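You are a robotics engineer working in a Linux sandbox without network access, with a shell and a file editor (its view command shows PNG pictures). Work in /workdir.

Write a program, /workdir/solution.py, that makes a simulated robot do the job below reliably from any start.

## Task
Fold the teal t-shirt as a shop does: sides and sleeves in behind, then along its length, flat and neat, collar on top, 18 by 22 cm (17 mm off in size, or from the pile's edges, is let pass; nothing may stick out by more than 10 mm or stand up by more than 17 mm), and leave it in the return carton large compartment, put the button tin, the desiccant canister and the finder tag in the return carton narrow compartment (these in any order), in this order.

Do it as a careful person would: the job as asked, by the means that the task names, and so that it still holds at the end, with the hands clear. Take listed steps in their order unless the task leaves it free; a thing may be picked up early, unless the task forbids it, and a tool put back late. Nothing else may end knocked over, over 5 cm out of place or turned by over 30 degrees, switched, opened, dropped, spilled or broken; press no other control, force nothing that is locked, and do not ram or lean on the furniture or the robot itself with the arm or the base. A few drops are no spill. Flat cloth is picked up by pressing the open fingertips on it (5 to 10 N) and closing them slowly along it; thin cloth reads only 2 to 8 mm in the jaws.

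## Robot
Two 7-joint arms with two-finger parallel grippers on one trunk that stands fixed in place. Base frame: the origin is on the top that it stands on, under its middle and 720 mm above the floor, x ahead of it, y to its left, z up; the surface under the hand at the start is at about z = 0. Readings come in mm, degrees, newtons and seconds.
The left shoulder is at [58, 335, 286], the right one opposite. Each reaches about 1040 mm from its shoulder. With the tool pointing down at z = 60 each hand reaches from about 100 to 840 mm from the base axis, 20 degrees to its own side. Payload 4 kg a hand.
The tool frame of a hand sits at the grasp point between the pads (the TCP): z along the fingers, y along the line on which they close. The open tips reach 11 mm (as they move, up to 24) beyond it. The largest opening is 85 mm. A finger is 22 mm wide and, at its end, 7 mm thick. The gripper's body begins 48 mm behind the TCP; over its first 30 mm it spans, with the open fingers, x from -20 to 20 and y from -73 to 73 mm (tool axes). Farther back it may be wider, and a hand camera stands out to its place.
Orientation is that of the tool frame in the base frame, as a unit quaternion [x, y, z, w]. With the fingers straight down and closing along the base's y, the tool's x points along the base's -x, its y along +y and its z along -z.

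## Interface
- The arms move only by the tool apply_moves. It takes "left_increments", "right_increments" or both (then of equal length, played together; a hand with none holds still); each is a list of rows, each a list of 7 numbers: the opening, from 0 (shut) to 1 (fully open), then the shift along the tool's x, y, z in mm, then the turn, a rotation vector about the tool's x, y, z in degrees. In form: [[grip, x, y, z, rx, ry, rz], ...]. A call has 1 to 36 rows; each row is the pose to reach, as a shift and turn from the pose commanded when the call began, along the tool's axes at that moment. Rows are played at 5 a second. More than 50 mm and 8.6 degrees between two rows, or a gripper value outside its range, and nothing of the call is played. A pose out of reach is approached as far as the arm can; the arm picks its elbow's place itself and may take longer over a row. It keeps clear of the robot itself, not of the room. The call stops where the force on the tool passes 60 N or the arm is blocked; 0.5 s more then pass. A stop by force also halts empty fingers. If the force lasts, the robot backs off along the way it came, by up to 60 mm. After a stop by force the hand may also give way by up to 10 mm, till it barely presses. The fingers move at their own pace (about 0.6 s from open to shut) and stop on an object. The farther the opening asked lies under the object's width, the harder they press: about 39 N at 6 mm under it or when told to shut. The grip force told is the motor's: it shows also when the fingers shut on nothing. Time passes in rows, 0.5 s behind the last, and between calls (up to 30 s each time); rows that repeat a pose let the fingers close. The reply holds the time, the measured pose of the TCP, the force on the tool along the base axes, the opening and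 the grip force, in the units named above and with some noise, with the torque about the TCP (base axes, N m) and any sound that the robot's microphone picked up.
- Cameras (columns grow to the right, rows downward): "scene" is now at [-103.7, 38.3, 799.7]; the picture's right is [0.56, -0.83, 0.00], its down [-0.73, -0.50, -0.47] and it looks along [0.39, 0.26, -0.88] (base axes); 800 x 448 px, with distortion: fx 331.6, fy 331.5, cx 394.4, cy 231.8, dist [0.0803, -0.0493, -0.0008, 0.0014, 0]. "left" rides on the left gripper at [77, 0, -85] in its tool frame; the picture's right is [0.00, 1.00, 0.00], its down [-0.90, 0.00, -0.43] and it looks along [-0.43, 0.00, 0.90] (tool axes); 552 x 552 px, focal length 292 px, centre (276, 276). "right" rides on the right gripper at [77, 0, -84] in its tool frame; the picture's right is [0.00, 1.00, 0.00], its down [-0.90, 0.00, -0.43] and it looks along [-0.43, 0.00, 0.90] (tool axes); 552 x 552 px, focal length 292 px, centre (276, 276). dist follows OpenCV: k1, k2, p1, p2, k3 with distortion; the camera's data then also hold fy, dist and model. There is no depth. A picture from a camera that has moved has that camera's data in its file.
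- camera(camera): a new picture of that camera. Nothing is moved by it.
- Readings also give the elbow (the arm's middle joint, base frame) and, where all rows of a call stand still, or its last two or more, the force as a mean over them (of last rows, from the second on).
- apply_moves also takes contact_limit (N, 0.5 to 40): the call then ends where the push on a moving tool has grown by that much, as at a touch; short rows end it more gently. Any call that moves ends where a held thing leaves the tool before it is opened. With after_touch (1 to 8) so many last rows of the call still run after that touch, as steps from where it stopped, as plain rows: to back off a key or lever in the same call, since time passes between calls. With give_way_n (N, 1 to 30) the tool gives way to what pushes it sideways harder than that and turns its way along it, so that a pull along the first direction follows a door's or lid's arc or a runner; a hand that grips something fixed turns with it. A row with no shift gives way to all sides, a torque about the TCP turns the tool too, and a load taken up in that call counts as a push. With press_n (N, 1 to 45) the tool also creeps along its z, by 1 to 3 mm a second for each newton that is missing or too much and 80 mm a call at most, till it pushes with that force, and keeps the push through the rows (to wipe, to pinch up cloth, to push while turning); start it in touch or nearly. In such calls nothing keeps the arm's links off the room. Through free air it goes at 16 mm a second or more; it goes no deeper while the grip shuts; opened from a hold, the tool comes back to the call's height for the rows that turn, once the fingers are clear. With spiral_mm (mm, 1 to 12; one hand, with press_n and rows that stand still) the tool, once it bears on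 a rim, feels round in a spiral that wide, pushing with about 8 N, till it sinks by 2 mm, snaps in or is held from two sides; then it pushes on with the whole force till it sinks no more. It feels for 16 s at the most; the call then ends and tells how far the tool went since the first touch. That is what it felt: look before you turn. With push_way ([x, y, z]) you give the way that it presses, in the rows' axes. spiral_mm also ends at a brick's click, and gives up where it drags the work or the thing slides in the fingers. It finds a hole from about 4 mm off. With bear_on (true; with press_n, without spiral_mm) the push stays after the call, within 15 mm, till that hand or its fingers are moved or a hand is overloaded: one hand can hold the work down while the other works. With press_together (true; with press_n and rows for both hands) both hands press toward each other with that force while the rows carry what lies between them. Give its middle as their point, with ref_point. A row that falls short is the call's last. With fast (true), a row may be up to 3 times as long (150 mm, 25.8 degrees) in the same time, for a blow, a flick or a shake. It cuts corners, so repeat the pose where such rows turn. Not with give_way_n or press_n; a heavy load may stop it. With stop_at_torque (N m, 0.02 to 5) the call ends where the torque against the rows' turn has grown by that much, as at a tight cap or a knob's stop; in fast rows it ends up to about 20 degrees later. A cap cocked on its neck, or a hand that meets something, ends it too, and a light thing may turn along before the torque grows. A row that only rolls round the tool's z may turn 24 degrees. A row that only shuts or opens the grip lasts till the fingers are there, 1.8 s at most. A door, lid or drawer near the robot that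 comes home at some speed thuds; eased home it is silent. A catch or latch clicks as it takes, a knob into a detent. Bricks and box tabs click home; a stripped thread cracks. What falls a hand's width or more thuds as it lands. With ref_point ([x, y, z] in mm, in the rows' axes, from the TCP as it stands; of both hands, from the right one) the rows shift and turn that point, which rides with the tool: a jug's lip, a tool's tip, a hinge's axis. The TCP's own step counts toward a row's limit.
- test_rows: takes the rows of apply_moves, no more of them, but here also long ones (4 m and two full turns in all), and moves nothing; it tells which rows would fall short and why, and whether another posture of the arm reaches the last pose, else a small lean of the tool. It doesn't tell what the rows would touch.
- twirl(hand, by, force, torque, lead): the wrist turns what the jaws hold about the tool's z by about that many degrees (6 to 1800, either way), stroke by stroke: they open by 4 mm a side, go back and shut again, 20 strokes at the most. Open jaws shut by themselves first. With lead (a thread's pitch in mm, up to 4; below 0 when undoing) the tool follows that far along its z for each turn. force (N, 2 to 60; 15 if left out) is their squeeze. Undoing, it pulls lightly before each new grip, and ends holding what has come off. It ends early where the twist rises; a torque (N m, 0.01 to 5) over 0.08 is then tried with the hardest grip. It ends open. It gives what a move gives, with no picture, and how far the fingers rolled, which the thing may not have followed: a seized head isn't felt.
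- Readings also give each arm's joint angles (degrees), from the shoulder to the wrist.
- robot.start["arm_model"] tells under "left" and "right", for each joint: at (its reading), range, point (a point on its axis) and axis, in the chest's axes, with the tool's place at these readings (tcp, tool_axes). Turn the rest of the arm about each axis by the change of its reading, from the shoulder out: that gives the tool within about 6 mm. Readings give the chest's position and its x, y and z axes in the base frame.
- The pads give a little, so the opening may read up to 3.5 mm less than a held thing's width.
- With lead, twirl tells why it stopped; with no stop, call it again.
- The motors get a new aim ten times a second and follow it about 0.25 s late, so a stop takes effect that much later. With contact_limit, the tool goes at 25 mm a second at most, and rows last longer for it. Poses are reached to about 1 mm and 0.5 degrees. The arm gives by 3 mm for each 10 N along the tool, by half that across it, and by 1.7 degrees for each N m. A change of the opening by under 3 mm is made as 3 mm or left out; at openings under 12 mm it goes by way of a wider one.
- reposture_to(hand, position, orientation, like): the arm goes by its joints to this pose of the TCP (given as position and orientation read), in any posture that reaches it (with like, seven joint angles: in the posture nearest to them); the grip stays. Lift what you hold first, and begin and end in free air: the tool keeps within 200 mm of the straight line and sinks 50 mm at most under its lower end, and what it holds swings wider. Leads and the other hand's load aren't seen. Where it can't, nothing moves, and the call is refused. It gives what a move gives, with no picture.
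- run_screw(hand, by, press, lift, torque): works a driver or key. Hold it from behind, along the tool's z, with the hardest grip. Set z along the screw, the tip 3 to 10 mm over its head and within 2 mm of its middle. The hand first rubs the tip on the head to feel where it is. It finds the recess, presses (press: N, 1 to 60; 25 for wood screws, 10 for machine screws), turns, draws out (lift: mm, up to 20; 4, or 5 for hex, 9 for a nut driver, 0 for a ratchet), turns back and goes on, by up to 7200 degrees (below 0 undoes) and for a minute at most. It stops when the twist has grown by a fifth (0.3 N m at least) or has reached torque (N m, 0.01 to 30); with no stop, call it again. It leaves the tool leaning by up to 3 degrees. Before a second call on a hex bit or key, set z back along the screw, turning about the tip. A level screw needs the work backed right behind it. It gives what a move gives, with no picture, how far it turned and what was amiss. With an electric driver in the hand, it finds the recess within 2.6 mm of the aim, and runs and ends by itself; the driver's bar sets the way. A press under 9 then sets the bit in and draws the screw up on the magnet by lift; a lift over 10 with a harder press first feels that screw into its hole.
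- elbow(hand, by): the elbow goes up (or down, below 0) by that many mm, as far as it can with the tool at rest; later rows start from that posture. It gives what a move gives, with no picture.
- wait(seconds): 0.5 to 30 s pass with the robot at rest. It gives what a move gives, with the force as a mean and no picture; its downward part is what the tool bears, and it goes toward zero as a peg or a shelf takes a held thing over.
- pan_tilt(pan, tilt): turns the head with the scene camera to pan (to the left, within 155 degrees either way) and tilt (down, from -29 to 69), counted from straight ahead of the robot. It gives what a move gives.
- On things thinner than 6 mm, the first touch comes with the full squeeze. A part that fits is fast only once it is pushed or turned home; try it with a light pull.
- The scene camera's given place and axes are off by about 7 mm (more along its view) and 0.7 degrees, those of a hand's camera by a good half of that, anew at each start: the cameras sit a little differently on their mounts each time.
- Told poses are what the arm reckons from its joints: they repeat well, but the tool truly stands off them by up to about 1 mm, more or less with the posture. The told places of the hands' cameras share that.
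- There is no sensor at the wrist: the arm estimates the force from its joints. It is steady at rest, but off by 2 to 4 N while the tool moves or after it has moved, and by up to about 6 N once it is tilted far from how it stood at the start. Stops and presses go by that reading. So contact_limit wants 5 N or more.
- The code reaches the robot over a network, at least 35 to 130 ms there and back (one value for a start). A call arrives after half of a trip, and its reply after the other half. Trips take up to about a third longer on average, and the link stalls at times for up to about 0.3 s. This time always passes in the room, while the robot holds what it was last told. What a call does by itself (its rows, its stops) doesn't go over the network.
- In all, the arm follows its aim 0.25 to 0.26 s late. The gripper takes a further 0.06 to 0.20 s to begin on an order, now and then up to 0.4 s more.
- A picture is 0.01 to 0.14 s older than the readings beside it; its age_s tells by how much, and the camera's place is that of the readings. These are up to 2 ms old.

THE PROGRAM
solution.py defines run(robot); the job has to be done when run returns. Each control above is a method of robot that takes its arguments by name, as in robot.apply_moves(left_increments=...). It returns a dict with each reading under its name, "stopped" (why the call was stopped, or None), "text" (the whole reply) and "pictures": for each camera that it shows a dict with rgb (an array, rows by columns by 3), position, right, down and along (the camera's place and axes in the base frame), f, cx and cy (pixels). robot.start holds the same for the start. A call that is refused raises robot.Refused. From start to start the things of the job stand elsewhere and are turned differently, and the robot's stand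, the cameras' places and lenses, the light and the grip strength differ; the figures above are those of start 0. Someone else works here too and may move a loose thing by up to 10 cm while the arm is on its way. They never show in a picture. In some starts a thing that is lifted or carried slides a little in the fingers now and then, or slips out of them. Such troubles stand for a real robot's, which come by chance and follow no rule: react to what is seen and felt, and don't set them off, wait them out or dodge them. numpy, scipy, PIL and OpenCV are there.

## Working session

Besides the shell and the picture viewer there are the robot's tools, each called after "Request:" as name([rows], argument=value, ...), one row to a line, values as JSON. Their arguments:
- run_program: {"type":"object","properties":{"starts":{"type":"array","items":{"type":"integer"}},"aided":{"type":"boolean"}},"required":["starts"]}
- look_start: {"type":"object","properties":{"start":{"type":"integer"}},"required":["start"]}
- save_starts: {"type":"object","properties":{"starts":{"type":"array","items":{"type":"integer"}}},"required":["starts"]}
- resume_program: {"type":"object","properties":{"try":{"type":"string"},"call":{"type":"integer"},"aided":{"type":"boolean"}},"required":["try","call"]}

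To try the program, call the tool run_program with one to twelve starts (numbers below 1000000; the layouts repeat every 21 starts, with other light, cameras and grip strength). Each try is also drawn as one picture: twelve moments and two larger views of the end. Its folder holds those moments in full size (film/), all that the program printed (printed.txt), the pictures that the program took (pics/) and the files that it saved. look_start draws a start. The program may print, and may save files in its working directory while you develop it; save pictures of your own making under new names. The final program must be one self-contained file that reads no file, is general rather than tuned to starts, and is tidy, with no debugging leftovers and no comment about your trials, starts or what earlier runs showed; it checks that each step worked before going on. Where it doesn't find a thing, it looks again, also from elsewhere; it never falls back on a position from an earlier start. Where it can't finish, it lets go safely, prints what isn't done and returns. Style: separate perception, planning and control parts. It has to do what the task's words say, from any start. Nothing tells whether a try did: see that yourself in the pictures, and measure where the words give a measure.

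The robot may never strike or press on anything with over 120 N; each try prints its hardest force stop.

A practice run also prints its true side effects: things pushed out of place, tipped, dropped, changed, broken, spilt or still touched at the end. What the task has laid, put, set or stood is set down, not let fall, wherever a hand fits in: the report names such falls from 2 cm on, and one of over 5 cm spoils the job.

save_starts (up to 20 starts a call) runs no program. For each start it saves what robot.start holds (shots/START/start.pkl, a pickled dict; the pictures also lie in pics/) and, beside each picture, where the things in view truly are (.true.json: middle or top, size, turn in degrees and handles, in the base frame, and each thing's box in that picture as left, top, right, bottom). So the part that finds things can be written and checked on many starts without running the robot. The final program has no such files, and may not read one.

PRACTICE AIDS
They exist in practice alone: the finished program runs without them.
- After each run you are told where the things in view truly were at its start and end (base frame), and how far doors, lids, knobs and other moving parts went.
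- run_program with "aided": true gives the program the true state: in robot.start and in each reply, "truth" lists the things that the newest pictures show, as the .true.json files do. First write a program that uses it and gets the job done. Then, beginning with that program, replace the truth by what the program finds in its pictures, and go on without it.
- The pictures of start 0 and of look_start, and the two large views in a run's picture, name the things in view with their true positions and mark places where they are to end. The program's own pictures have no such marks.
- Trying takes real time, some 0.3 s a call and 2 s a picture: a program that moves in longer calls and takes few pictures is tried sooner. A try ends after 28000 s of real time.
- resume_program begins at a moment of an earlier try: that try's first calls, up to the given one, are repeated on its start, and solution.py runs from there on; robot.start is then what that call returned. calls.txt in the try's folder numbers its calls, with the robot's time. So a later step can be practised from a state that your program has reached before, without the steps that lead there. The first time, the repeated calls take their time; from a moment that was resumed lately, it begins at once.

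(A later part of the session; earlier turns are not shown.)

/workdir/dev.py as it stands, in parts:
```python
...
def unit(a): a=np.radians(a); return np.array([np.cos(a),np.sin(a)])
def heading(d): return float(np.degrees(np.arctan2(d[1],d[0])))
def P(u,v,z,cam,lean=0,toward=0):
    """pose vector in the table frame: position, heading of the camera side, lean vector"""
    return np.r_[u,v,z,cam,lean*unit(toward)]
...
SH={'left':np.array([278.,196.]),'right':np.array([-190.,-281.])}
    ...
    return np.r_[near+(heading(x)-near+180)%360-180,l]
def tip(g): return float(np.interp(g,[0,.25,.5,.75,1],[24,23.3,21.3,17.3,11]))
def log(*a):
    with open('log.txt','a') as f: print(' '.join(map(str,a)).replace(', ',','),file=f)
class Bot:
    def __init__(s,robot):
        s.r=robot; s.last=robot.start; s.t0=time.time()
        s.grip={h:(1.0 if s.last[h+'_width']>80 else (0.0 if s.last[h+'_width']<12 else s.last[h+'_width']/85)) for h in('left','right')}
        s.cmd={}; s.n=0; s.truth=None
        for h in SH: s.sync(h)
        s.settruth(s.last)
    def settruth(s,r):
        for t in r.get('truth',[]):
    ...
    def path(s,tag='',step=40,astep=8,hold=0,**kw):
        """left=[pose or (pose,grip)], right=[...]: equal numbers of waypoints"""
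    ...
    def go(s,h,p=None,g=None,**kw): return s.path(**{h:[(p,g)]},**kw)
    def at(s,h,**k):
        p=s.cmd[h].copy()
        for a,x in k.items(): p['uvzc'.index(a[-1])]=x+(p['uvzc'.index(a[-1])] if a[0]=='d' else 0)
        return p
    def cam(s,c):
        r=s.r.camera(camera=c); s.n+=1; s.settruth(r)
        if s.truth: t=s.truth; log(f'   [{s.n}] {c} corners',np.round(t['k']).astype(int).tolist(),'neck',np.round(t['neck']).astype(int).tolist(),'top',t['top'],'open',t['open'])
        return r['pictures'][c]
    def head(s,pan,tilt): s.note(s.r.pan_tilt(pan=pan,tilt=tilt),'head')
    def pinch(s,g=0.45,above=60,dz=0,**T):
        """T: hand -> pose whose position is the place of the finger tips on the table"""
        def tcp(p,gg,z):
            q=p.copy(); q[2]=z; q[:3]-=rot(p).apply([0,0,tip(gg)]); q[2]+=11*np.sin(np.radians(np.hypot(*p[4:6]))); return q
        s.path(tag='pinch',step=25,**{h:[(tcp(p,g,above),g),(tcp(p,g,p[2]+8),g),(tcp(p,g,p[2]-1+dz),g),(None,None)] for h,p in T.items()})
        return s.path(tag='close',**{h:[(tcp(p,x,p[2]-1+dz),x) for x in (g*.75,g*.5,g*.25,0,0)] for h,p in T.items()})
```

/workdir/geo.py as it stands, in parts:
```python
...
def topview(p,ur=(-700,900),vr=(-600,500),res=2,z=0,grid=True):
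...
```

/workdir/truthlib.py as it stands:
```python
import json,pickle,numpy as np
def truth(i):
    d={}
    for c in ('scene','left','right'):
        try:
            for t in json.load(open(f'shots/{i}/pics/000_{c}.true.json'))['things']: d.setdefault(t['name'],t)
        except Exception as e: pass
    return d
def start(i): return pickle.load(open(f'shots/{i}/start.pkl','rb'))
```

Request:
resume_program(try="007_start1", call=17, aided=true)

```text
start 1: the program ran to its end; ended at 44 s after 5 calls; force stops 0; side effects: none; picture: runs/008_start1/film.png
truly, at the start (base frame, mm): return carton large compartment top [518.0, 451.0, 4.0], turned -135.0 degrees; teal t-shirt middle [219.0, 156.0, 26.0], its own corners (two of the hem, then the upper outer ends) [[216.0, 138.0, 1.0], [267.0, 181.0, 1.0], [300.0, 207.0, 5.0], [156.0, 80.0, 1.0]], the middle of its top edge [333.0, 174.0, 1.0], 24% lying open; button tin middle [225.0, 462.0, 10.0], turned -16.0 degrees; return carton narrow compartment top [402.0, 566.0, 4.0], turned -135.0 degrees; desiccant canister middle [258.0, 539.0, 17.0], turned 75.0 degrees; finder tag middle [378.0, 688.0, 11.0], turned -171.0 degrees
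truly, at the end (base frame, mm): return carton large compartment top [518.0, 451.0, 4.0], turned -135.0 degrees; teal t-shirt middle [400.0, 36.0, 11.0], its own corners (two of the hem, then the upper outer ends) [[168.0, 31.0, 9.0], [337.0, 262.0, 2.0], [651.0, 95.0, 8.0], [360.0, -156.0, 1.0]], the middle of its top edge [462.0, 22.0, 2.0], 69% lying open; button tin middle [225.0, 462.0, 10.0], turned -16.0 degrees; return carton narrow compartment top [402.0, 566.0, 4.0], turned -135.0 degrees; desiccant canister middle [258.0, 539.0, 17.0], turned 75.0 degrees; finder tag middle [378.0, 688.0, 11.0], turned -171.0 degrees
truly, parts that move: power unit switch turns from -14 (shut) to 14 (open) degrees: -14 at the start, -14 to -14 on the way, -14 at the end
```

```bash
cd /workdir; cat $(ls -d runs/* | tail -1)/{log,calls}.txt | tail -18; python3 show.py last -3 c=3 s=500
```

```text
5 14.9 s camera
6 20.3 s apply_moves
7 20.4 s camera
8 24.3 s apply_moves
9 24.4 s camera
10 26.6 s apply_moves
11 26.6 s camera
12 32.2 s apply_moves
13 32.3 s camera
14 34.4 s apply_moves
15 34.5 s camera
16 35.9 s apply_moves
17 35.9 s camera
18 40.6 s apply_moves
19 40.7 s camera
20 44.0 s apply_moves
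21 44.1 s camera
22 44.1 s camera
/workdir/runs/008_start1 3
```

View /workdir/view/a.png

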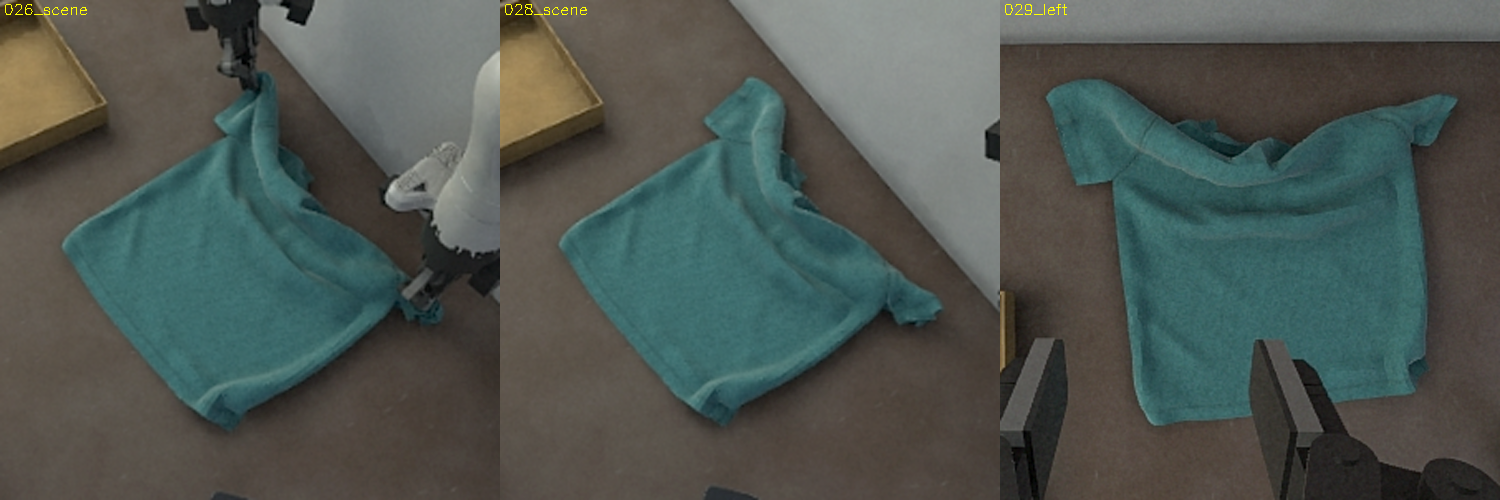

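```bash
cd /workdir; ls runs; cat runs/008_start1/log.txt; cat > tv.py <<'E'
"""tv.py run n [res] [z]: top view of a picture"""
import sys,glob,json,cv2,numpy as np,os
from geo import *
def load(f):
    p=json.load(open(f[:-4]+'.json')); p['rgb']=cv2.imread(f)[...,::-1].copy(); return p
def pic(run,n):
    d=sorted(glob.glob('/workdir/runs/*'+('' if run=='last' else run)))[-1]
    fs=sorted(glob.glob(d+'/pics/*.png'))
    return load(fs[n] if n<0 else [f for f in fs if int(os.path.basename(f).split('_')[0])==n][0])
if __name__=='__main__':
    A=sys.argv[2:]; o=dict(a.split('=') for a in A if '=' in a)
    ims=[topview(pic(sys.argv[1],int(n)),eval(o.get('u','(0,640)')),eval(o.get('v','(-460,140)')),float(o.get('r',1)),float(o.get('z',3))) for n in A if '=' not in n]
    im=np.hstack(ims); cv2.imwrite('/workdir/view/a.png',np.clip(255*(im[...,::-1]/255.)**.9*float(o.get('g',1.4)),0,255).astype(np.uint8))
E
python3 tv.py 008_start1 29 r=0.7 u='(40,600)' v='(-440,20)'
```

```text
003_start1
004_start1
005_start1
005_start14
005_start19
006_start1
007_start1
008_start1
[1   35 t=40.6]  L [521,-360,40,-135,-10,-10] E[447,-99,539] w2.4 F[0,2,-1] | R [151,-361,40,10,0,0] E[42,-286,636] w5.2 F[-1,2,1] 
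   [2] scene corners [[141,-97,9],[424,-53,2],[524,-357,22],[145,-368,1]] neck [342,-311,2] top 52.0 open 0.66
[3   50 t=44.0]  L [420,-160,401,-90,0,-25] E[260,242,703] w51.2 F[1,1,1] | R [51,-331,250,10,0,0] E[-227,-292,705] w51.2 F[0,2,-2] 
   [4] scene corners [[141,-97,9],[424,-53,2],[528,-393,8],[144,-365,1]] neck [342,-311,2] top 52.0 open 0.69
   [5] left corners [[141,-97,9],[424,-53,2],[528,-393,8],[144,-365,1]] neck [342,-311,2] top 52.0 open 0.69
```

View /workdir/view/a.png

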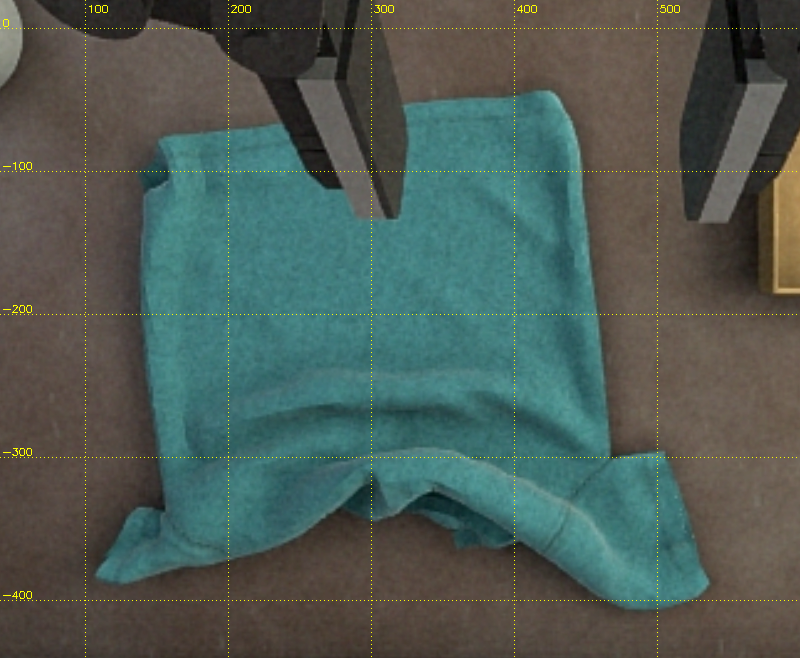

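```bash
cd /workdir; python3 - <<'E'
s=open('dev.py').read()
s=s.replace("return s.path(tag='close',**{h:[(tcp(p,x,p[2]-1+dz),x) for x in (g*.75,g*.5,g*.25,0,0)] for h,p in T.items()})",
"return s.path(tag='close',**{h:[(tcp(p,x,p[2]-1+dz+.3*(i%2)),x) for i,x in enumerate((g*.8,g*.6,g*.4,g*.2,0,0,0))] for h,p in T.items()})")
open('dev.py','w').write(s)
E
cat > solution.py <<'E'
import sys; sys.path.insert(0,'/workdir')
from dev import *
def run(robot):
    b=Bot(robot); t=b.truth
    b.go('left',P(510,-100,60,0))
    for g in (1,.7,.45,.25,0):
        b.go('left',P(510,-100,40,0),g,hold=3)
        b.go('left',P(510,-100,5,0),contact_limit=6,step=4)
        r=b.go('left',b.at('left',dz=-1.5),hold=3); log('TIP',g,r['left_position'],r['left_mean force'])
        b.go('left',P(510,-100,40,0))
    b.path(left=[(P(418,-55,100,0),.45)],right=[(P(162,-88,100,0),.45)])
    b.pinch(left=P(418,-55,2,0),right=P(162,-88,3,0))
    b.cam('left'); b.cam('right')
    b.path(left=[P(430,-150,200,0),P(440,-330,470,0,20,-90)],right=[P(170,-150,200,0),P(160,-330,470,0,10,0)],step=40,hold=2); b.cam('scene')
    b.path(left=[P(440,-330,400,0,10,-90),P(440,-190,230,0),P(440,0,50,0),P(440,10,30,0)],right=[P(160,-330,400,0,5,0),P(160,-190,230,0),P(160,0,50,0),P(160,10,30,0)],step=40); b.cam('scene')
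    b.path(left=[(b.at('left',dz=3),.5),P(440,10,150,0),(P(320,-100,420,-90,25,-90),0)],right=[(b.at('right',dz=3),.5),P(160,10,150,0),P(100,-200,350,10)])
    b.cam('scene'); b.cam('left')
E
```

```text
(no output)
```

Request:
resume_program(try="008_start1", call=22, aided=true)

```text
start 1: the program ran to its end; ended at 96 s after 33 calls; force stops 0; side effects: none; picture: runs/009_start1/film.png
truly, at the start (base frame, mm): return carton large compartment top [518.0, 451.0, 4.0], turned -135.0 degrees; teal t-shirt middle [219.0, 156.0, 26.0], its own corners (two of the hem, then the upper outer ends) [[216.0, 138.0, 1.0], [267.0, 181.0, 1.0], [300.0, 207.0, 5.0], [156.0, 80.0, 1.0]], the middle of its top edge [333.0, 174.0, 1.0], 24% lying open; button tin middle [225.0, 462.0, 10.0], turned -16.0 degrees; return carton narrow compartment top [402.0, 566.0, 4.0], turned -135.0 degrees; desiccant canister middle [258.0, 539.0, 17.0], turned 75.0 degrees; finder tag middle [378.0, 688.0, 11.0], turned -171.0 degrees
truly, at the end (base frame, mm): return carton large compartment top [518.0, 451.0, 4.0], turned -135.0 degrees; teal t-shirt middle [344.0, 83.0, 6.0], its own corners (two of the hem, then the upper outer ends) [[78.0, 119.0, 13.0], [291.0, 341.0, 2.0], [511.0, 133.0, 1.0], [295.0, -153.0, 16.0]], the middle of its top edge [457.0, -13.0, 4.0], 86% lying open; button tin middle [225.0, 462.0, 10.0], turned -16.0 degrees; return carton narrow compartment top [402.0, 566.0, 4.0], turned -135.0 degrees; desiccant canister middle [258.0, 539.0, 17.0], turned 75.0 degrees; finder tag middle [378.0, 688.0, 11.0], turned -171.0 degrees
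truly, parts that move: power unit switch turns from -14 (shut) to 14 (open) degrees: -14 at the start, -14 to -14 on the way, -14 at the end
```

```bash
cd /workdir; grep TIP $(ls -d runs/* | tail -1)/log.txt; tail -14 $(ls -d runs/* | tail -1)/log.txt; python3 show.py last -6 c=3 s=420
```

```text
TIP 1 [430.8,290.1,10.6] [-0.59,1.11,6.04]
TIP 0.7 [431.9,289.9,18.8] [-0.43,1.01,4.84]
TIP 0.45 [431.7,288.8,22.6] [1.2,-0.39,2.09]
TIP 0.25 [431.5,290.4,24.3] [0.78,1.37,1.93]
TIP 0 [431.2,289.6,23.9] [-0.56,0.33,2.54]
TIP 0 [431.2,289.6,23.9] [-0.56,0.33,2.54]
[21   29 t=75.4]  L [510,-100,40,0,0,0] E[386,-25,629] w0.0 F[1,1,0] | R [51,-331,250,10,0,0] E[-227,-292,705] w51.2 F[0,2,-1] 
[22   30 t=77.7]  L [418,-55,101,0,0,0] E[305,54,683] w38.4 F[2,2,0] | R [162,-88,100,0,0,0] E[-23,-156,653] w39.6 F[0,1,-1] 
[23   35 t=79.3] pinch L [419,-54,24,0,0,0] E[367,-14,642] w38.8 F[0,0,7] | R [162,-88,25,0,0,0] E[29,-133,615] w39.6 F[0,0,3] 
[24   53 t=82.4] close L [418,-55,27,0,0,0] E[365,-13,643] w4.0 F[0,0,4] | R [162,-88,27,0,0,0] E[26,-132,616] w2.8 F[1,1,3] 
   [25] left corners [[141,-91,10],[428,-54,1],[532,-378,9],[141,-361,1]] neck [342,-311,1] top 49.0 open 0.69
   [26] right corners [[141,-91,10],[428,-54,1],[532,-378,9],[141,-361,1]] neck [342,-311,1] top 49.0 open 0.69
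[27   85 t=86.3]  L [441,-329,470,0,0,-20] E[293,42,679] w3.6 F[-1,1,0] | R [160,-330,470,0,10,0] E[-197,-283,707] w2.8 F[0,2,-1] 
   [28] scene corners [[141,-334,449],[450,-338,445],[467,-325,109],[100,-363,131]] neck [306,-366,53] top 471.0 open 0.13
[29  125 t=90.8]  L [440,10,30,0,0,0] E[402,26,652] w3.6 F[0,-1,2] | R [160,10,31,0,0,0] E[7,-78,601] w2.8 F[1,2,0] 
   [30] scene corners [[138,8,15],[450,11,3],[455,-267,1],[100,-317,16]] neck [314,-332,4] top 32.0 open 0.82
[31  140 t=95.5]  L [320,-99,420,-90,0,-25] E[325,344,675] w0.0 F[0,1,0] | R [100,-200,350,10,0,0] E[-199,-288,706] w42.8 F[0,2,0] 
   [32] scene corners [[139,29,13],[447,35,2],[455,-267,1],[100,-317,16]] neck [314,-332,4] top 32.0 open 0.86
   [33] left corners [[139,29,13],[447,35,2],[455,-267,1],[100,-317,16]] neck [314,-332,4] top 32.0 open 0.86
/workdir/runs/009_start1 6
```

View /workdir/view/a.png

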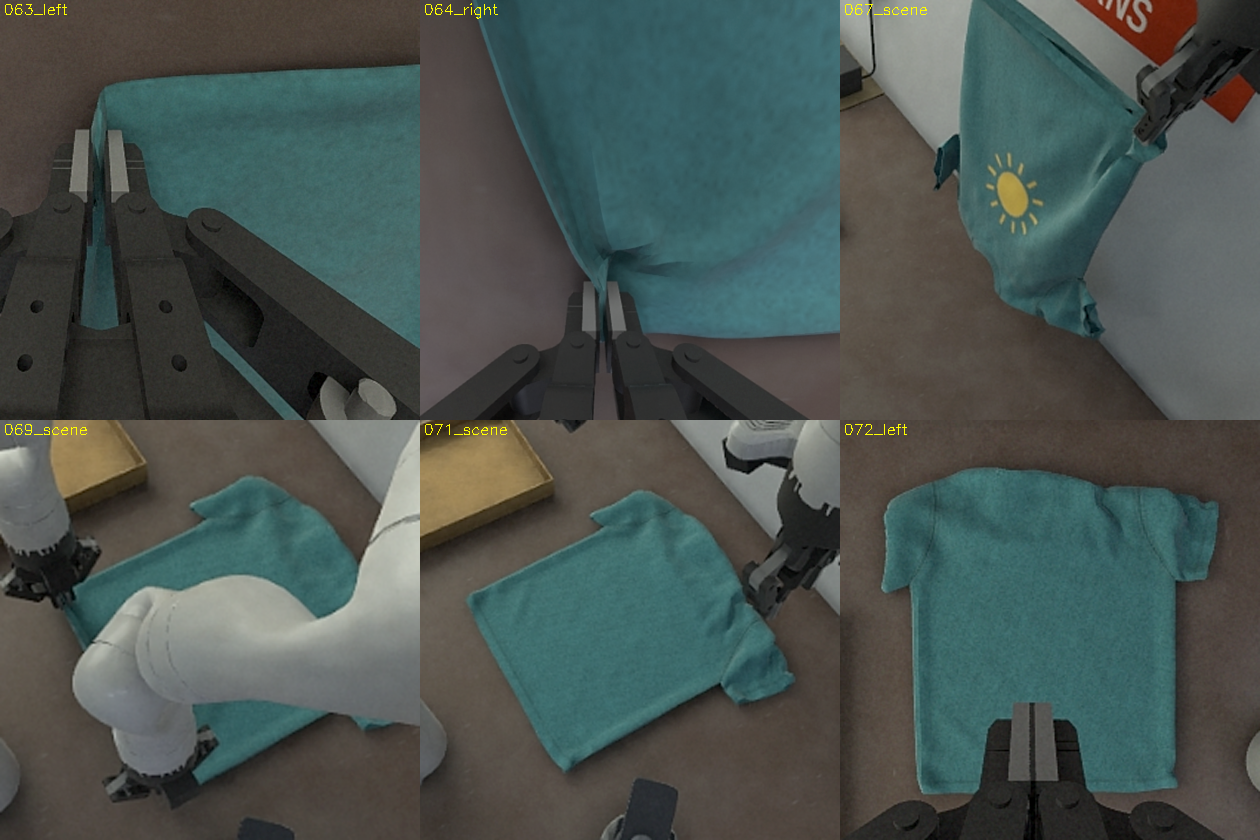

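```bash
cd /workdir; python3 tv.py 009_start1 72 r=0.7 u='(40,560)' v='(-440,70)'; python3 - <<'E'
import cv2,numpy as np
a=cv2.imread('/workdir/view/a.png'); b=cv2.imread('/workdir/runs/009_start1/pics/067_scene.png')
g=b[0:260,380:640]; g=cv2.resize(g,(a.shape[0],a.shape[0]),interpolation=cv2.INTER_CUBIC); g=np.clip(g*1.4,0,255).astype(np.uint8)
cv2.imwrite('/workdir/view/a.png',np.hstack([a,g]))
E
```

```text
(no output)
```

View /workdir/view/a.png

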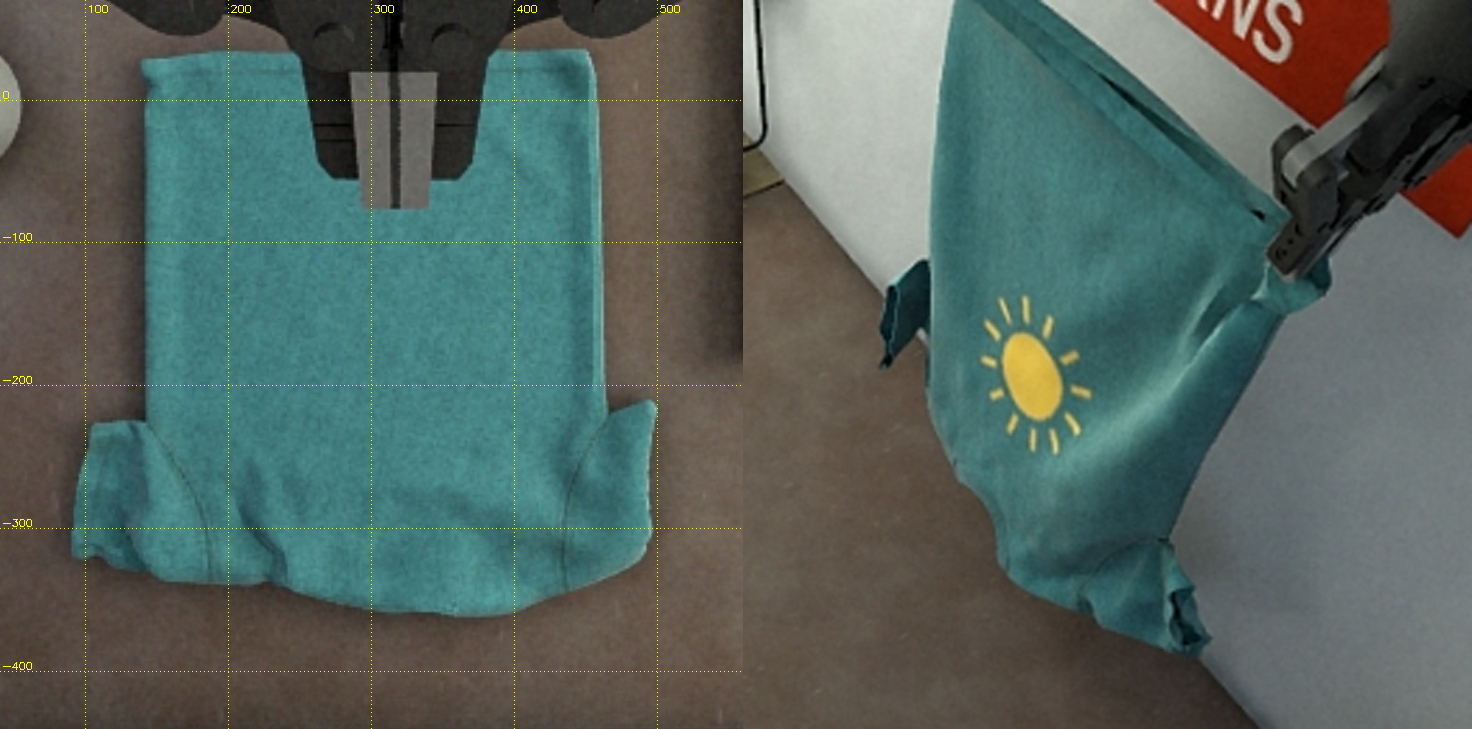

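```bash
cd /workdir; python3 - <<'E'
from truthlib import *
import json
json.dump([truth(i)['teal t-shirt']['centre'][:2]+truth(i)['teal t-shirt']['neck'][:2] for i in range(21)],open('layouts.json','w'))
s=open('dev.py').read()
s=s.replace("[24,23.3,21.3,17.3,11]","[24.7,24.7,22.6,18.8,12.3]")
s=s.replace("class Bot:",'''def layout(start):
    import json
    t=[t for t in start['truth'] if 'shirt' in t['name']][0]
    return int(np.argmin(np.linalg.norm(np.array(json.load(open('/workdir/layouts.json')))-(t['centre'][:2]+t['neck'][:2]),axis=1)))
def lean_for(h,p,prefer=0):
    r=np.linalg.norm(p[:2]-SH[h])
    for l in sorted(range(-50,91,2),key=lambda l:abs(l-prefer)):
        a=np.radians(l); w=np.array([r-311*np.sin(a),p[2]+311*np.cos(a)-286]); d=np.linalg.norm(w)
        if not 272<d<712: continue
        up=np.arctan2(w[1],w[0])+np.arccos((421**2+d*d-314**2)/(2*421*d)); e=421*np.array([np.cos(up),np.sin(up)])
        if abs(heading(w-e)-(l-90))<108 and (h=='left' or e[0]>-90): return l
    log('UNREACHABLE',h,p); return 60
def Q(h,u,v,z,cam,prefer=0):
    p=np.array([u,v,z],float); return P(u,v,z,cam,lean_for(h,p,prefer),heading(p[:2]-SH[h]))
class Bot:''')
s+='''    def release(s,hands=('left','right'),g=.5,up=110):
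        s.path(tag='release',step=45,**{h:[(s.at(h,dz=1),g/2),(s.at(h,dz=3),g),s.at(h,dz=5),s.at(h,dz=up)] for h in hands})
    def look(s,right=(90,-330,200)):
        s.path(tag='look',step=48,left=[(Q('left',320,-60,400,-90,25),0)],right=[Q('right',*right,s.cmd['right'][3])])
        return s.cam('left')
'''
open('dev.py','w').write(s)
E
cat > aided.py <<'E'
from dev import *
def n2(d): d=np.array(d[:2],float); return d/np.linalg.norm(d)
def first(b):
    t=b.truth; d=n2(t['neck']-t['c']); s=t['neck'][:2]-10*d
    b.head(20,64)
    b.path(step=48,right=[(Q('right',*s,130,heading(d)),0.5)],left=[Q('left',540,80,330,-120,30)])
    b.pinch(g=.5,right=P(*s,4,heading(d)))
    b.path(step=42,right=[Q('right',s[0],s[1]-30,200,10),Q('right',340,-200,420,10),Q('right',370,-200,620,10,55)],
           left=[(None,None),(None,None),(Q('left',480,-30,190,-120,65),.8)],tag='lift',hold=2)
    b.cam('scene'); b.cam('left'); t=b.truth
    i=int(np.argmin(t['k'][:2,2])); k=t['k'][i]+[0,0,14]; d=np.r_[unit(-120),0]
    b.path(step=35,left=[P(*(k-d*70),-120,70,-120),P(*(k-d*3),-120,70,-120),(None,None),(P(*(k-d*2),-120,70,-120),0),P(*(k-d*3),-120,70,-120),P(*(k-d*2),-120,70,-120),P(*(k-d*3),-120,70,-120)],tag='catch')
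    L=np.linalg.norm(b.cmd['right'][:3]-k)-25; ul=500; ur=ul-L; log('corner',i,'length',L)
    v0,v1=(-330,10) if i==1 else (-20,-350)
    b.path(step=42,right=[Q('right',250,-180,450,10),Q('right',ur+10,v0,350,10)],left=[Q('left',500,-180,300,-120,45),Q('left',ul,v0,350,-120,15)],tag='spread')
    b.cam('scene')
    b.path(step=42,right=[Q('right',ur+10,v0+(v1-v0)*.15,300,10),Q('right',ur+10,v1,40,10)],left=[Q('left',ul,v0+(v1-v0)*.15,300,-120,15),Q('left',ul,v1,35,-120,15)],tag='lay')
    b.release(); b.look()
def hem(b,inset=(13,9)):
    k=b.truth['k']; d=n2(k[1]-k[0]); n=np.array([-d[1],d[0]]); n*=np.sign(n@(b.truth['c']-k[0])[:2])
    L=k[1,:2]-inset[0]*d+inset[1]*n; R=k[0,:2]+inset[0]*d+inset[1]*n; c=heading(d)
    b.path(step=48,left=[(Q('left',*L,110,c),.45)],right=[(Q('right',*R,110,c),.45)])
    b.pinch(left=Q('left',*L,2,c),right=Q('right',*R,2,c))
def pair(b,pts,c=300,half=148,**k):
    return b.path(left=[Q('left',c+half,v,z,0,l) for v,z,l in pts],right=[Q('right',c-half,v,z,0) for v,z,l in pts],**k)
E
cat > solution.py <<'E'
import sys; sys.path.insert(0,'/workdir')
from aided import *
def run(robot):
    b=Bot(robot); V=layout(robot.start)%6; log('variant',V)
    first(b); hem(b)
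    pair(b,[(-200,300,0),(-400,480,25)],step=42,hold=2,tag='hang'); b.cam('scene')
    line=[(-370,430,20),(45,32,0)]
    arc=[(-400+445*np.sin(a),32+420*np.cos(a)**1.3,20*np.cos(a)) for a in np.radians([15,30,45,60,75,89.9])]
    if V==0: pair(b,line,step=35)
    if V==1: pair(b,line,step=110,astep=24,fast=True)
    if V==2: pair(b,arc,step=42)
    if V==3: pair(b,arc,step=140,astep=24,fast=True)
    if V==4: pair(b,[(-400,440,20),(-300,400,15),(45,32,0)],step=45)
    if V==5:
        pair(b,[(-150,480,10)],step=45,hold=2); pair(b,[(-350,470,20),(-260,380,10),(-140,260,5),(-40,150,0),(45,32,0)],step=148,astep=24,fast=True)
    b.release(); b.look()
E
```

```text
(no output)
```

Request:
run_program(starts=[0,1,2,3,4,5,6,7,8,9,10,11], aided=true)

```text
start 0: the program ran to its end; ended at 68 s after 23 calls; force stops 0; side effects: none; picture: runs/010_start0/film.png
truly, at the start (base frame, mm): return carton large compartment top [518.0, 451.0, 4.0], turned -135.0 degrees; teal t-shirt middle [139.0, 152.0, 26.0], its own corners (two of the hem, then the upper outer ends) [[131.0, 135.0, 1.0], [192.0, 163.0, 1.0], [230.0, 181.0, 5.0], [59.0, 95.0, 1.0]], the middle of its top edge [254.0, 140.0, 1.0], 24% lying open; button tin middle [223.0, 417.0, 10.0], turned -147.0 degrees; return carton narrow compartment top [402.0, 566.0, 4.0], turned -135.0 degrees; desiccant canister middle [329.0, 627.0, 17.0], turned -123.0 degrees; finder tag middle [372.0, 667.0, 11.0], turned 142.0 degrees; return carton middle [496.0, 472.0, 18.0], turned -135.0 degrees
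truly, at the end (base frame, mm): return carton large compartment top [518.0, 451.0, 4.0], turned -135.0 degrees; teal t-shirt middle [456.0, -32.0, 12.0], its own corners (two of the hem, then the upper outer ends) [[635.0, 86.0, 10.0], [617.0, 79.0, 16.0], [329.0, 48.0, 1.0], [443.0, -11.0, 1.0]], the middle of its top edge [358.0, -114.0, 43.0], 38% lying open; button tin middle [223.0, 417.0, 10.0], turned -147.0 degrees; return carton narrow compartment top [402.0, 566.0, 4.0], turned -135.0 degrees; desiccant canister middle [329.0, 627.0, 17.0], turned -123.0 degrees; finder tag middle [372.0, 667.0, 11.0], turned 142.0 degrees

start 1: the program ran to its end; ended at 59 s after 23 calls; force stops 0; side effects: none; picture: runs/010_start1/film.png
truly, at the start (base frame, mm): return carton large compartment top [518.0, 451.0, 4.0], turned -135.0 degrees; teal t-shirt middle [219.0, 156.0, 26.0], its own corners (two of the hem, then the upper outer ends) [[216.0, 138.0, 1.0], [267.0, 181.0, 1.0], [300.0, 207.0, 5.0], [156.0, 80.0, 1.0]], the middle of its top edge [333.0, 174.0, 1.0], 24% lying open; button tin middle [225.0, 462.0, 10.0], turned -16.0 degrees; return carton narrow compartment top [402.0, 566.0, 4.0], turned -135.0 degrees; desiccant canister middle [258.0, 539.0, 17.0], turned 75.0 degrees; finder tag middle [378.0, 688.0, 11.0], turned -171.0 degrees
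truly, at the end (base frame, mm): return carton large compartment top [518.0, 451.0, 4.0], turned -135.0 degrees; teal t-shirt middle [464.0, -29.0, 14.0], its own corners (two of the hem, then the upper outer ends) [[634.0, 96.0, 9.0], [608.0, 94.0, 37.0], [342.0, 56.0, 1.0], [466.0, -3.0, 13.0]], the middle of its top edge [373.0, -115.0, 29.0], 34% lying open; button tin middle [225.0, 462.0, 10.0], turned -16.0 degrees; return carton narrow compartment top [402.0, 566.0, 4.0], turned -135.0 degrees; desiccant canister middle [258.0, 539.0, 17.0], turned 75.0 degrees; finder tag middle [378.0, 688.0, 11.0], turned -171.0 degrees

start 2: the program ran to its end; ended at 62 s after 23 calls; force stops 0; side effects: none; picture: runs/010_start2/film.png
truly, at the start (base frame, mm): return carton large compartment top [518.0, 451.0, 4.0], turned -135.0 degrees; teal t-shirt middle [181.0, 120.0, 26.0], its own corners (two of the hem, then the upper outer ends) [[183.0, 102.0, 1.0], [221.0, 157.0, 1.0], [245.0, 191.0, 5.0], [141.0, 30.0, 1.0]], the middle of its top edge [286.0, 168.0, 1.0], 24% lying open; button tin middle [271.0, 558.0, 10.0], turned -47.0 degrees; return carton narrow compartment top [402.0, 567.0, 4.0], turned -135.0 degrees; desiccant canister middle [386.0, 659.0, 17.0], turned 51.0 degrees; finder tag middle [413.0, 710.0, 11.0], turned -126.0 degrees
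truly, at the end (base frame, mm): return carton large compartment top [518.0, 451.0, 4.0], turned -135.0 degrees; teal t-shirt middle [460.0, -34.0, 12.0], its own corners (two of the hem, then the upper outer ends) [[627.0, 92.0, 15.0], [605.0, 89.0, 18.0], [313.0, 41.0, 1.0], [529.0, -23.0, 39.0]], the middle of its top edge [348.0, -135.0, 45.0], 40% lying open; button tin middle [271.0, 558.0, 10.0], turned -47.0 degrees; return carton narrow compartment top [402.0, 567.0, 4.0], turned -135.0 degrees; desiccant canister middle [386.0, 659.0, 17.0], turned 51.0 degrees; finder tag middle [413.0, 710.0, 11.0], turned -126.0 degrees

start 3: the program ran to its end; ended at 64 s after 23 calls; force stops 1, the hardest at 69 N; side effects: pressed on returned shirt sign with the arm or base; picture: runs/010_start3/film.png
truly, at the start (base frame, mm): return carton large compartment top [518.0, 451.0, 4.0], turned -135.0 degrees; teal t-shirt middle [173.0, 160.0, 26.0], its own corners (two of the hem, then the upper outer ends) [[175.0, 141.0, 1.0], [212.0, 197.0, 1.0], [235.0, 232.0, 5.0], [135.0, 68.0, 1.0]], the middle of its top edge [277.0, 210.0, 1.0], 24% lying open; button tin middle [286.0, 427.0, 10.0], turned -46.0 degrees; return carton narrow compartment top [402.0, 567.0, 4.0], turned -135.0 degrees; desiccant canister middle [271.0, 532.0, 17.0], turned -151.0 degrees; finder tag middle [427.0, 702.0, 11.0], turned 90.0 degrees; return carton middle [496.0, 473.0, 18.0], turned -135.0 degrees
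truly, at the end (base frame, mm): return carton large compartment top [518.0, 451.0, 4.0], turned -135.0 degrees; teal t-shirt middle [455.0, -34.0, 13.0], its own corners (two of the hem, then the upper outer ends) [[626.0, 91.0, 7.0], [601.0, 98.0, 19.0], [298.0, 48.0, 2.0], [528.0, -52.0, 35.0]], the middle of its top edge [355.0, -123.0, 39.0], 42% lying open; button tin middle [286.0, 427.0, 10.0], turned -46.0 degrees; return carton narrow compartment top [402.0, 567.0, 4.0], turned -135.0 degrees; desiccant canister middle [271.0, 532.0, 17.0], turned -151.0 degrees; finder tag middle [427.0, 702.0, 11.0], turned 90.0 degrees

start 4: the program ran to its end; ended at 59 s after 23 calls; force stops 2, the hardest at 70 N; side effects: none; picture: runs/010_start4/film.png
truly, at the start (base frame, mm): return carton large compartment top [518.0, 451.0, 4.0], turned -135.0 degrees; teal t-shirt middle [135.0, 116.0, 26.0], its own corners (two of the hem, then the upper outer ends) [[139.0, 97.0, 1.0], [171.0, 156.0, 1.0], [192.0, 192.0, 5.0], [104.0, 22.0, 1.0]], the middle of its top edge [235.0, 173.0, 1.0], 24% lying open; button tin middle [230.0, 425.0, 10.0], turned -98.0 degrees; return carton narrow compartment top [402.0, 567.0, 4.0], turned -135.0 degrees; desiccant canister middle [288.0, 590.0, 17.0], turned -158.0 degrees; finder tag middle [438.0, 716.0, 11.0], turned -11.0 degrees
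truly, at the end (base frame, mm): return carton large compartment top [518.0, 451.0, 4.0], turned -135.0 degrees; teal t-shirt middle [452.0, -36.0, 15.0], its own corners (two of the hem, then the upper outer ends) [[621.0, 96.0, 2.0], [585.0, 97.0, 28.0], [335.0, 40.0, 1.0], [407.0, 31.0, 1.0]], the middle of its top edge [331.0, -130.0, 37.0], 36% lying open; button tin middle [230.0, 425.0, 10.0], turned -98.0 degrees; return carton narrow compartment top [402.0, 567.0, 4.0], turned -135.0 degrees; desiccant canister middle [288.0, 590.0, 17.0], turned -158.0 degrees; finder tag middle [438.0, 716.0, 11.0], turned -11.0 degrees

start 5: the program ran to its end; ended at 65 s after 24 calls; force stops 0; side effects: pressed on wallx+ with the arm or base; picture: runs/010_start5/film.png
truly, at the start (base frame, mm): return carton large compartment top [518.0, 451.0, 4.0], turned -135.0 degrees; teal t-shirt middle [221.0, 153.0, 26.0], its own corners (two of the hem, then the upper outer ends) [[213.0, 136.0, 1.0], [273.0, 164.0, 1.0], [311.0, 183.0, 5.0], [141.0, 94.0, 1.0]], the middle of its top edge [336.0, 142.0, 1.0], 24% lying open; button tin middle [236.0, 480.0, 10.0], turned -165.0 degrees; return carton narrow compartment top [402.0, 567.0, 4.0], turned -135.0 degrees; desiccant canister middle [254.0, 564.0, 17.0], turned -132.0 degrees; finder tag middle [394.0, 708.0, 11.0], turned 61.0 degrees
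truly, at the end (base frame, mm): return carton large compartment top [518.0, 451.0, 4.0], turned -135.0 degrees; teal t-shirt middle [457.0, -31.0, 17.0], its own corners (two of the hem, then the upper outer ends) [[547.0, 125.0, 2.0], [615.0, 84.0, 12.0], [481.0, -19.0, 42.0], [474.0, -13.0, 9.0]], the middle of its top edge [374.0, -127.0, 38.0], 35% lying open; button tin middle [236.0, 480.0, 10.0], turned -165.0 degrees; return carton narrow compartment top [402.0, 567.0, 4.0], turned -135.0 degrees; desiccant canister middle [254.0, 564.0, 17.0], turned -132.0 degrees; finder tag middle [394.0, 708.0, 11.0], turned 61.0 degrees

start 6: the program ran to its end; ended at 64 s after 23 calls; force stops 0; side effects: none; picture: runs/010_start6/film.png
truly, at the start (base frame, mm): return carton large compartment top [518.0, 451.0, 4.0], turned -135.0 degrees; teal t-shirt middle [221.0, 209.0, 26.0], its own corners (two of the hem, then the upper outer ends) [[223.0, 191.0, 1.0], [261.0, 246.0, 1.0], [284.0, 281.0, 5.0], [181.0, 118.0, 1.0]], the middle of its top edge [325.0, 258.0, 1.0], 24% lying open; button tin middle [284.0, 584.0, 10.0], turned 64.0 degrees; return carton narrow compartment top [402.0, 567.0, 4.0], turned -135.0 degrees; desiccant canister middle [368.0, 623.0, 17.0], turned -152.0 degrees; finder tag middle [400.0, 688.0, 11.0], turned -67.0 degrees
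truly, at the end (base frame, mm): return carton large compartment top [518.0, 451.0, 4.0], turned -135.0 degrees; teal t-shirt middle [465.0, -22.0, 15.0], its own corners (two of the hem, then the upper outer ends) [[623.0, 104.0, 8.0], [594.0, 106.0, 10.0], [386.0, 25.0, 1.0], [412.0, -1.0, 1.0]], the middle of its top edge [349.0, -114.0, 33.0], 34% lying open; button tin middle [284.0, 584.0, 10.0], turned 64.0 degrees; return carton narrow compartment top [402.0, 567.0, 4.0], turned -135.0 degrees; desiccant canister middle [368.0, 623.0, 17.0], turned -152.0 degrees; finder tag middle [400.0, 688.0, 11.0], turned -67.0 degrees

start 7: the program ran to its end; ended at 63 s after 23 calls; force stops 0; side effects: none; picture: runs/010_start7/film.png
truly, at the start (base frame, mm): return carton large compartment top [447.0, 380.0, 4.0], turned -135.0 degrees; teal t-shirt middle [144.0, 123.0, 26.0], its own corners (two of the hem, then the upper outer ends) [[142.0, 104.0, 1.0], [189.0, 151.0, 1.0], [219.0, 181.0, 5.0], [89.0, 40.0, 1.0]], the middle of its top edge [255.0, 151.0, 1.0], 24% lying open; button tin middle [169.0, 479.0, 10.0], turned 78.0 degrees; return carton narrow compartment top [331.0, 496.0, 4.0], turned -135.0 degrees; desiccant canister middle [248.0, 532.0, 17.0], turned 8.0 degrees; finder tag middle [339.0, 614.0, 11.0], turned 57.0 degrees; return carton middle [426.0, 402.0, 18.0], turned -135.0 degrees
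truly, at the end (base frame, mm): return carton large compartment top [447.0, 380.0, 4.0], turned -135.0 degrees; teal t-shirt middle [464.0, -28.0, 14.0], its own corners (two of the hem, then the upper outer ends) [[646.0, 91.0, 6.0], [619.0, 86.0, 33.0], [353.0, 62.0, 3.0], [448.0, -5.0, 1.0]], the middle of its top edge [359.0, -112.0, 35.0], 35% lying open; return carton narrow compartment top [331.0, 496.0, 4.0], turned -135.0 degrees; desiccant canister middle [248.0, 532.0, 17.0], turned 8.0 degrees; finder tag middle [339.0, 614.0, 11.0], turned 57.0 degrees

start 8: the program ran to its end; ended at 58 s after 23 calls; force stops 1, the hardest at 60 N; side effects: none; picture: runs/010_start8/film.png
truly, at the start (base frame, mm): return carton large compartment top [518.0, 451.0, 4.0], turned -135.0 degrees; teal t-shirt middle [162.0, 138.0, 26.0], its own corners (two of the hem, then the upper outer ends) [[164.0, 120.0, 1.0], [201.0, 176.0, 1.0], [223.0, 211.0, 5.0], [125.0, 46.0, 1.0]], the middle of its top edge [265.0, 189.0, 1.0], 24% lying open; button tin middle [199.0, 445.0, 10.0], turned 42.0 degrees; return carton narrow compartment top [402.0, 566.0, 4.0], turned -135.0 degrees; desiccant canister middle [356.0, 660.0, 17.0], turned 83.0 degrees; finder tag middle [406.0, 685.0, 11.0], turned 41.0 degrees; return carton middle [496.0, 472.0, 18.0], turned -135.0 degrees
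truly, at the end (base frame, mm): return carton large compartment top [518.0, 451.0, 4.0], turned -135.0 degrees; teal t-shirt middle [469.0, -19.0, 16.0], its own corners (two of the hem, then the upper outer ends) [[623.0, 108.0, 2.0], [633.0, 106.0, 25.0], [419.0, 61.0, 1.0], [427.0, 12.0, 5.0]], the middle of its top edge [352.0, -120.0, 34.0], 30% lying open; button tin middle [199.0, 445.0, 10.0], turned 42.0 degrees; return carton narrow compartment top [402.0, 566.0, 4.0], turned -135.0 degrees; desiccant canister middle [356.0, 660.0, 17.0], turned 83.0 degrees; finder tag middle [406.0, 685.0, 11.0], turned 41.0 degrees
truly, parts that move: power unit switch turns from -14 (shut) to 14 (open) degrees: -14 at the start, -14 to -14 on the way, -14 at the end

start 9: the program ran to its end; ended at 62 s after 23 calls; force stops 1, the hardest at 67 N; side effects: none; picture: runs/010_start9/film.png
truly, at the start (base frame, mm): return carton large compartment top [518.0, 451.0, 4.0], turned -135.0 degrees; teal t-shirt middle [218.0, 227.0, 26.0], its own corners (two of the hem, then the upper outer ends) [[219.0, 209.0, 1.0], [261.0, 260.0, 1.0], [287.0, 293.0, 5.0], [171.0, 140.0, 1.0]], the middle of its top edge [327.0, 267.0, 1.0], 24% lying open; button tin middle [224.0, 490.0, 10.0], turned -41.0 degrees; return carton narrow compartment top [402.0, 567.0, 4.0], turned -135.0 degrees; desiccant canister middle [291.0, 594.0, 17.0], turned 165.0 degrees; finder tag middle [399.0, 714.0, 11.0], turned -52.0 degrees
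truly, at the end (base frame, mm): return carton large compartment top [518.0, 451.0, 4.0], turned -135.0 degrees; teal t-shirt middle [456.0, -25.0, 12.0], its own corners (two of the hem, then the upper outer ends) [[649.0, 86.0, 11.0], [615.0, 98.0, 11.0], [340.0, 47.0, 1.0], [355.0, 1.0, 1.0]], the middle of its top edge [375.0, -108.0, 19.0], 36% lying open; button tin middle [224.0, 490.0, 10.0], turned -41.0 degrees; return carton narrow compartment top [402.0, 567.0, 4.0], turned -135.0 degrees; desiccant canister middle [291.0, 594.0, 17.0], turned 165.0 degrees; finder tag middle [399.0, 714.0, 11.0], turned -52.0 degrees
truly, parts that move: power unit switch turns from -14 (shut) to 14 (open) degrees: -14 at the start, -14 to -14 on the way, -14 at the end

start 10: the program ran to its end; ended at 61 s after 23 calls; force stops 1, the hardest at 61 N; side effects: none; picture: runs/010_start10/film.png
truly, at the start (base frame, mm): return carton large compartment top [518.0, 451.0, 4.0], turned -135.0 degrees; teal t-shirt middle [199.0, 129.0, 26.0], its own corners (two of the hem, then the upper outer ends) [[202.0, 110.0, 1.0], [235.0, 168.0, 1.0], [256.0, 205.0, 5.0], [167.0, 35.0, 1.0]], the middle of its top edge [299.0, 185.0, 1.0], 24% lying open; button tin middle [246.0, 443.0, 10.0], turned -29.0 degrees; return carton narrow compartment top [402.0, 566.0, 4.0], turned -135.0 degrees; desiccant canister middle [252.0, 525.0, 17.0], turned -61.0 degrees; finder tag middle [419.0, 700.0, 11.0], turned -47.0 degrees
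truly, at the end (base frame, mm): return carton large compartment top [518.0, 451.0, 4.0], turned -135.0 degrees; teal t-shirt middle [458.0, -35.0, 13.0], its own corners (two of the hem, then the upper outer ends) [[634.0, 95.0, 6.0], [605.0, 85.0, 12.0], [315.0, 33.0, 1.0], [533.0, -30.0, 38.0]], the middle of its top edge [364.0, -125.0, 37.0], 40% lying open; button tin middle [246.0, 443.0, 10.0], turned -29.0 degrees; return carton narrow compartment top [402.0, 566.0, 4.0], turned -135.0 degrees; desiccant canister middle [252.0, 525.0, 17.0], turned -61.0 degrees; finder tag middle [419.0, 700.0, 11.0], turned -47.0 degrees

start 11: the program ran to its end; ended at 63 s after 24 calls; force stops 0; side effects: none; picture: runs/010_start11/film.png
truly, at the start (base frame, mm): return carton large compartment top [518.0, 451.0, 4.0], turned -135.0 degrees; teal t-shirt middle [176.0, 159.0, 26.0], its own corners (two of the hem, then the upper outer ends) [[180.0, 140.0, 1.0], [211.0, 199.0, 1.0], [231.0, 237.0, 5.0], [147.0, 64.0, 1.0]], the middle of its top edge [274.0, 218.0, 1.0], 24% lying open; button tin middle [214.0, 514.0, 10.0], turned -49.0 degrees; return carton narrow compartment top [402.0, 567.0, 4.0], turned -135.0 degrees; desiccant canister middle [289.0, 559.0, 17.0], turned -44.0 degrees; finder tag middle [426.0, 701.0, 11.0], turned 155.0 degrees
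truly, at the end (base frame, mm): return carton large compartment top [518.0, 451.0, 4.0], turned -135.0 degrees; teal t-shirt middle [450.0, -35.0, 12.0], its own corners (two of the hem, then the upper outer ends) [[630.0, 82.0, 8.0], [605.0, 85.0, 18.0], [316.0, 46.0, 1.0], [452.0, -12.0, 1.0]], the middle of its top edge [361.0, -123.0, 38.0], 36% lying open; button tin middle [214.0, 514.0, 10.0], turned -49.0 degrees; return carton narrow compartment top [402.0, 567.0, 4.0], turned -135.0 degrees; desiccant canister middle [289.0, 559.0, 17.0], turned -44.0 degrees; finder tag middle [426.0, 701.0, 11.0], turned 155.0 degrees
truly, parts that move: power unit switch turns from -14 (shut) to 14 (open) degrees: -14 at the start, -14 to -14 on the way, -14 at the end
```

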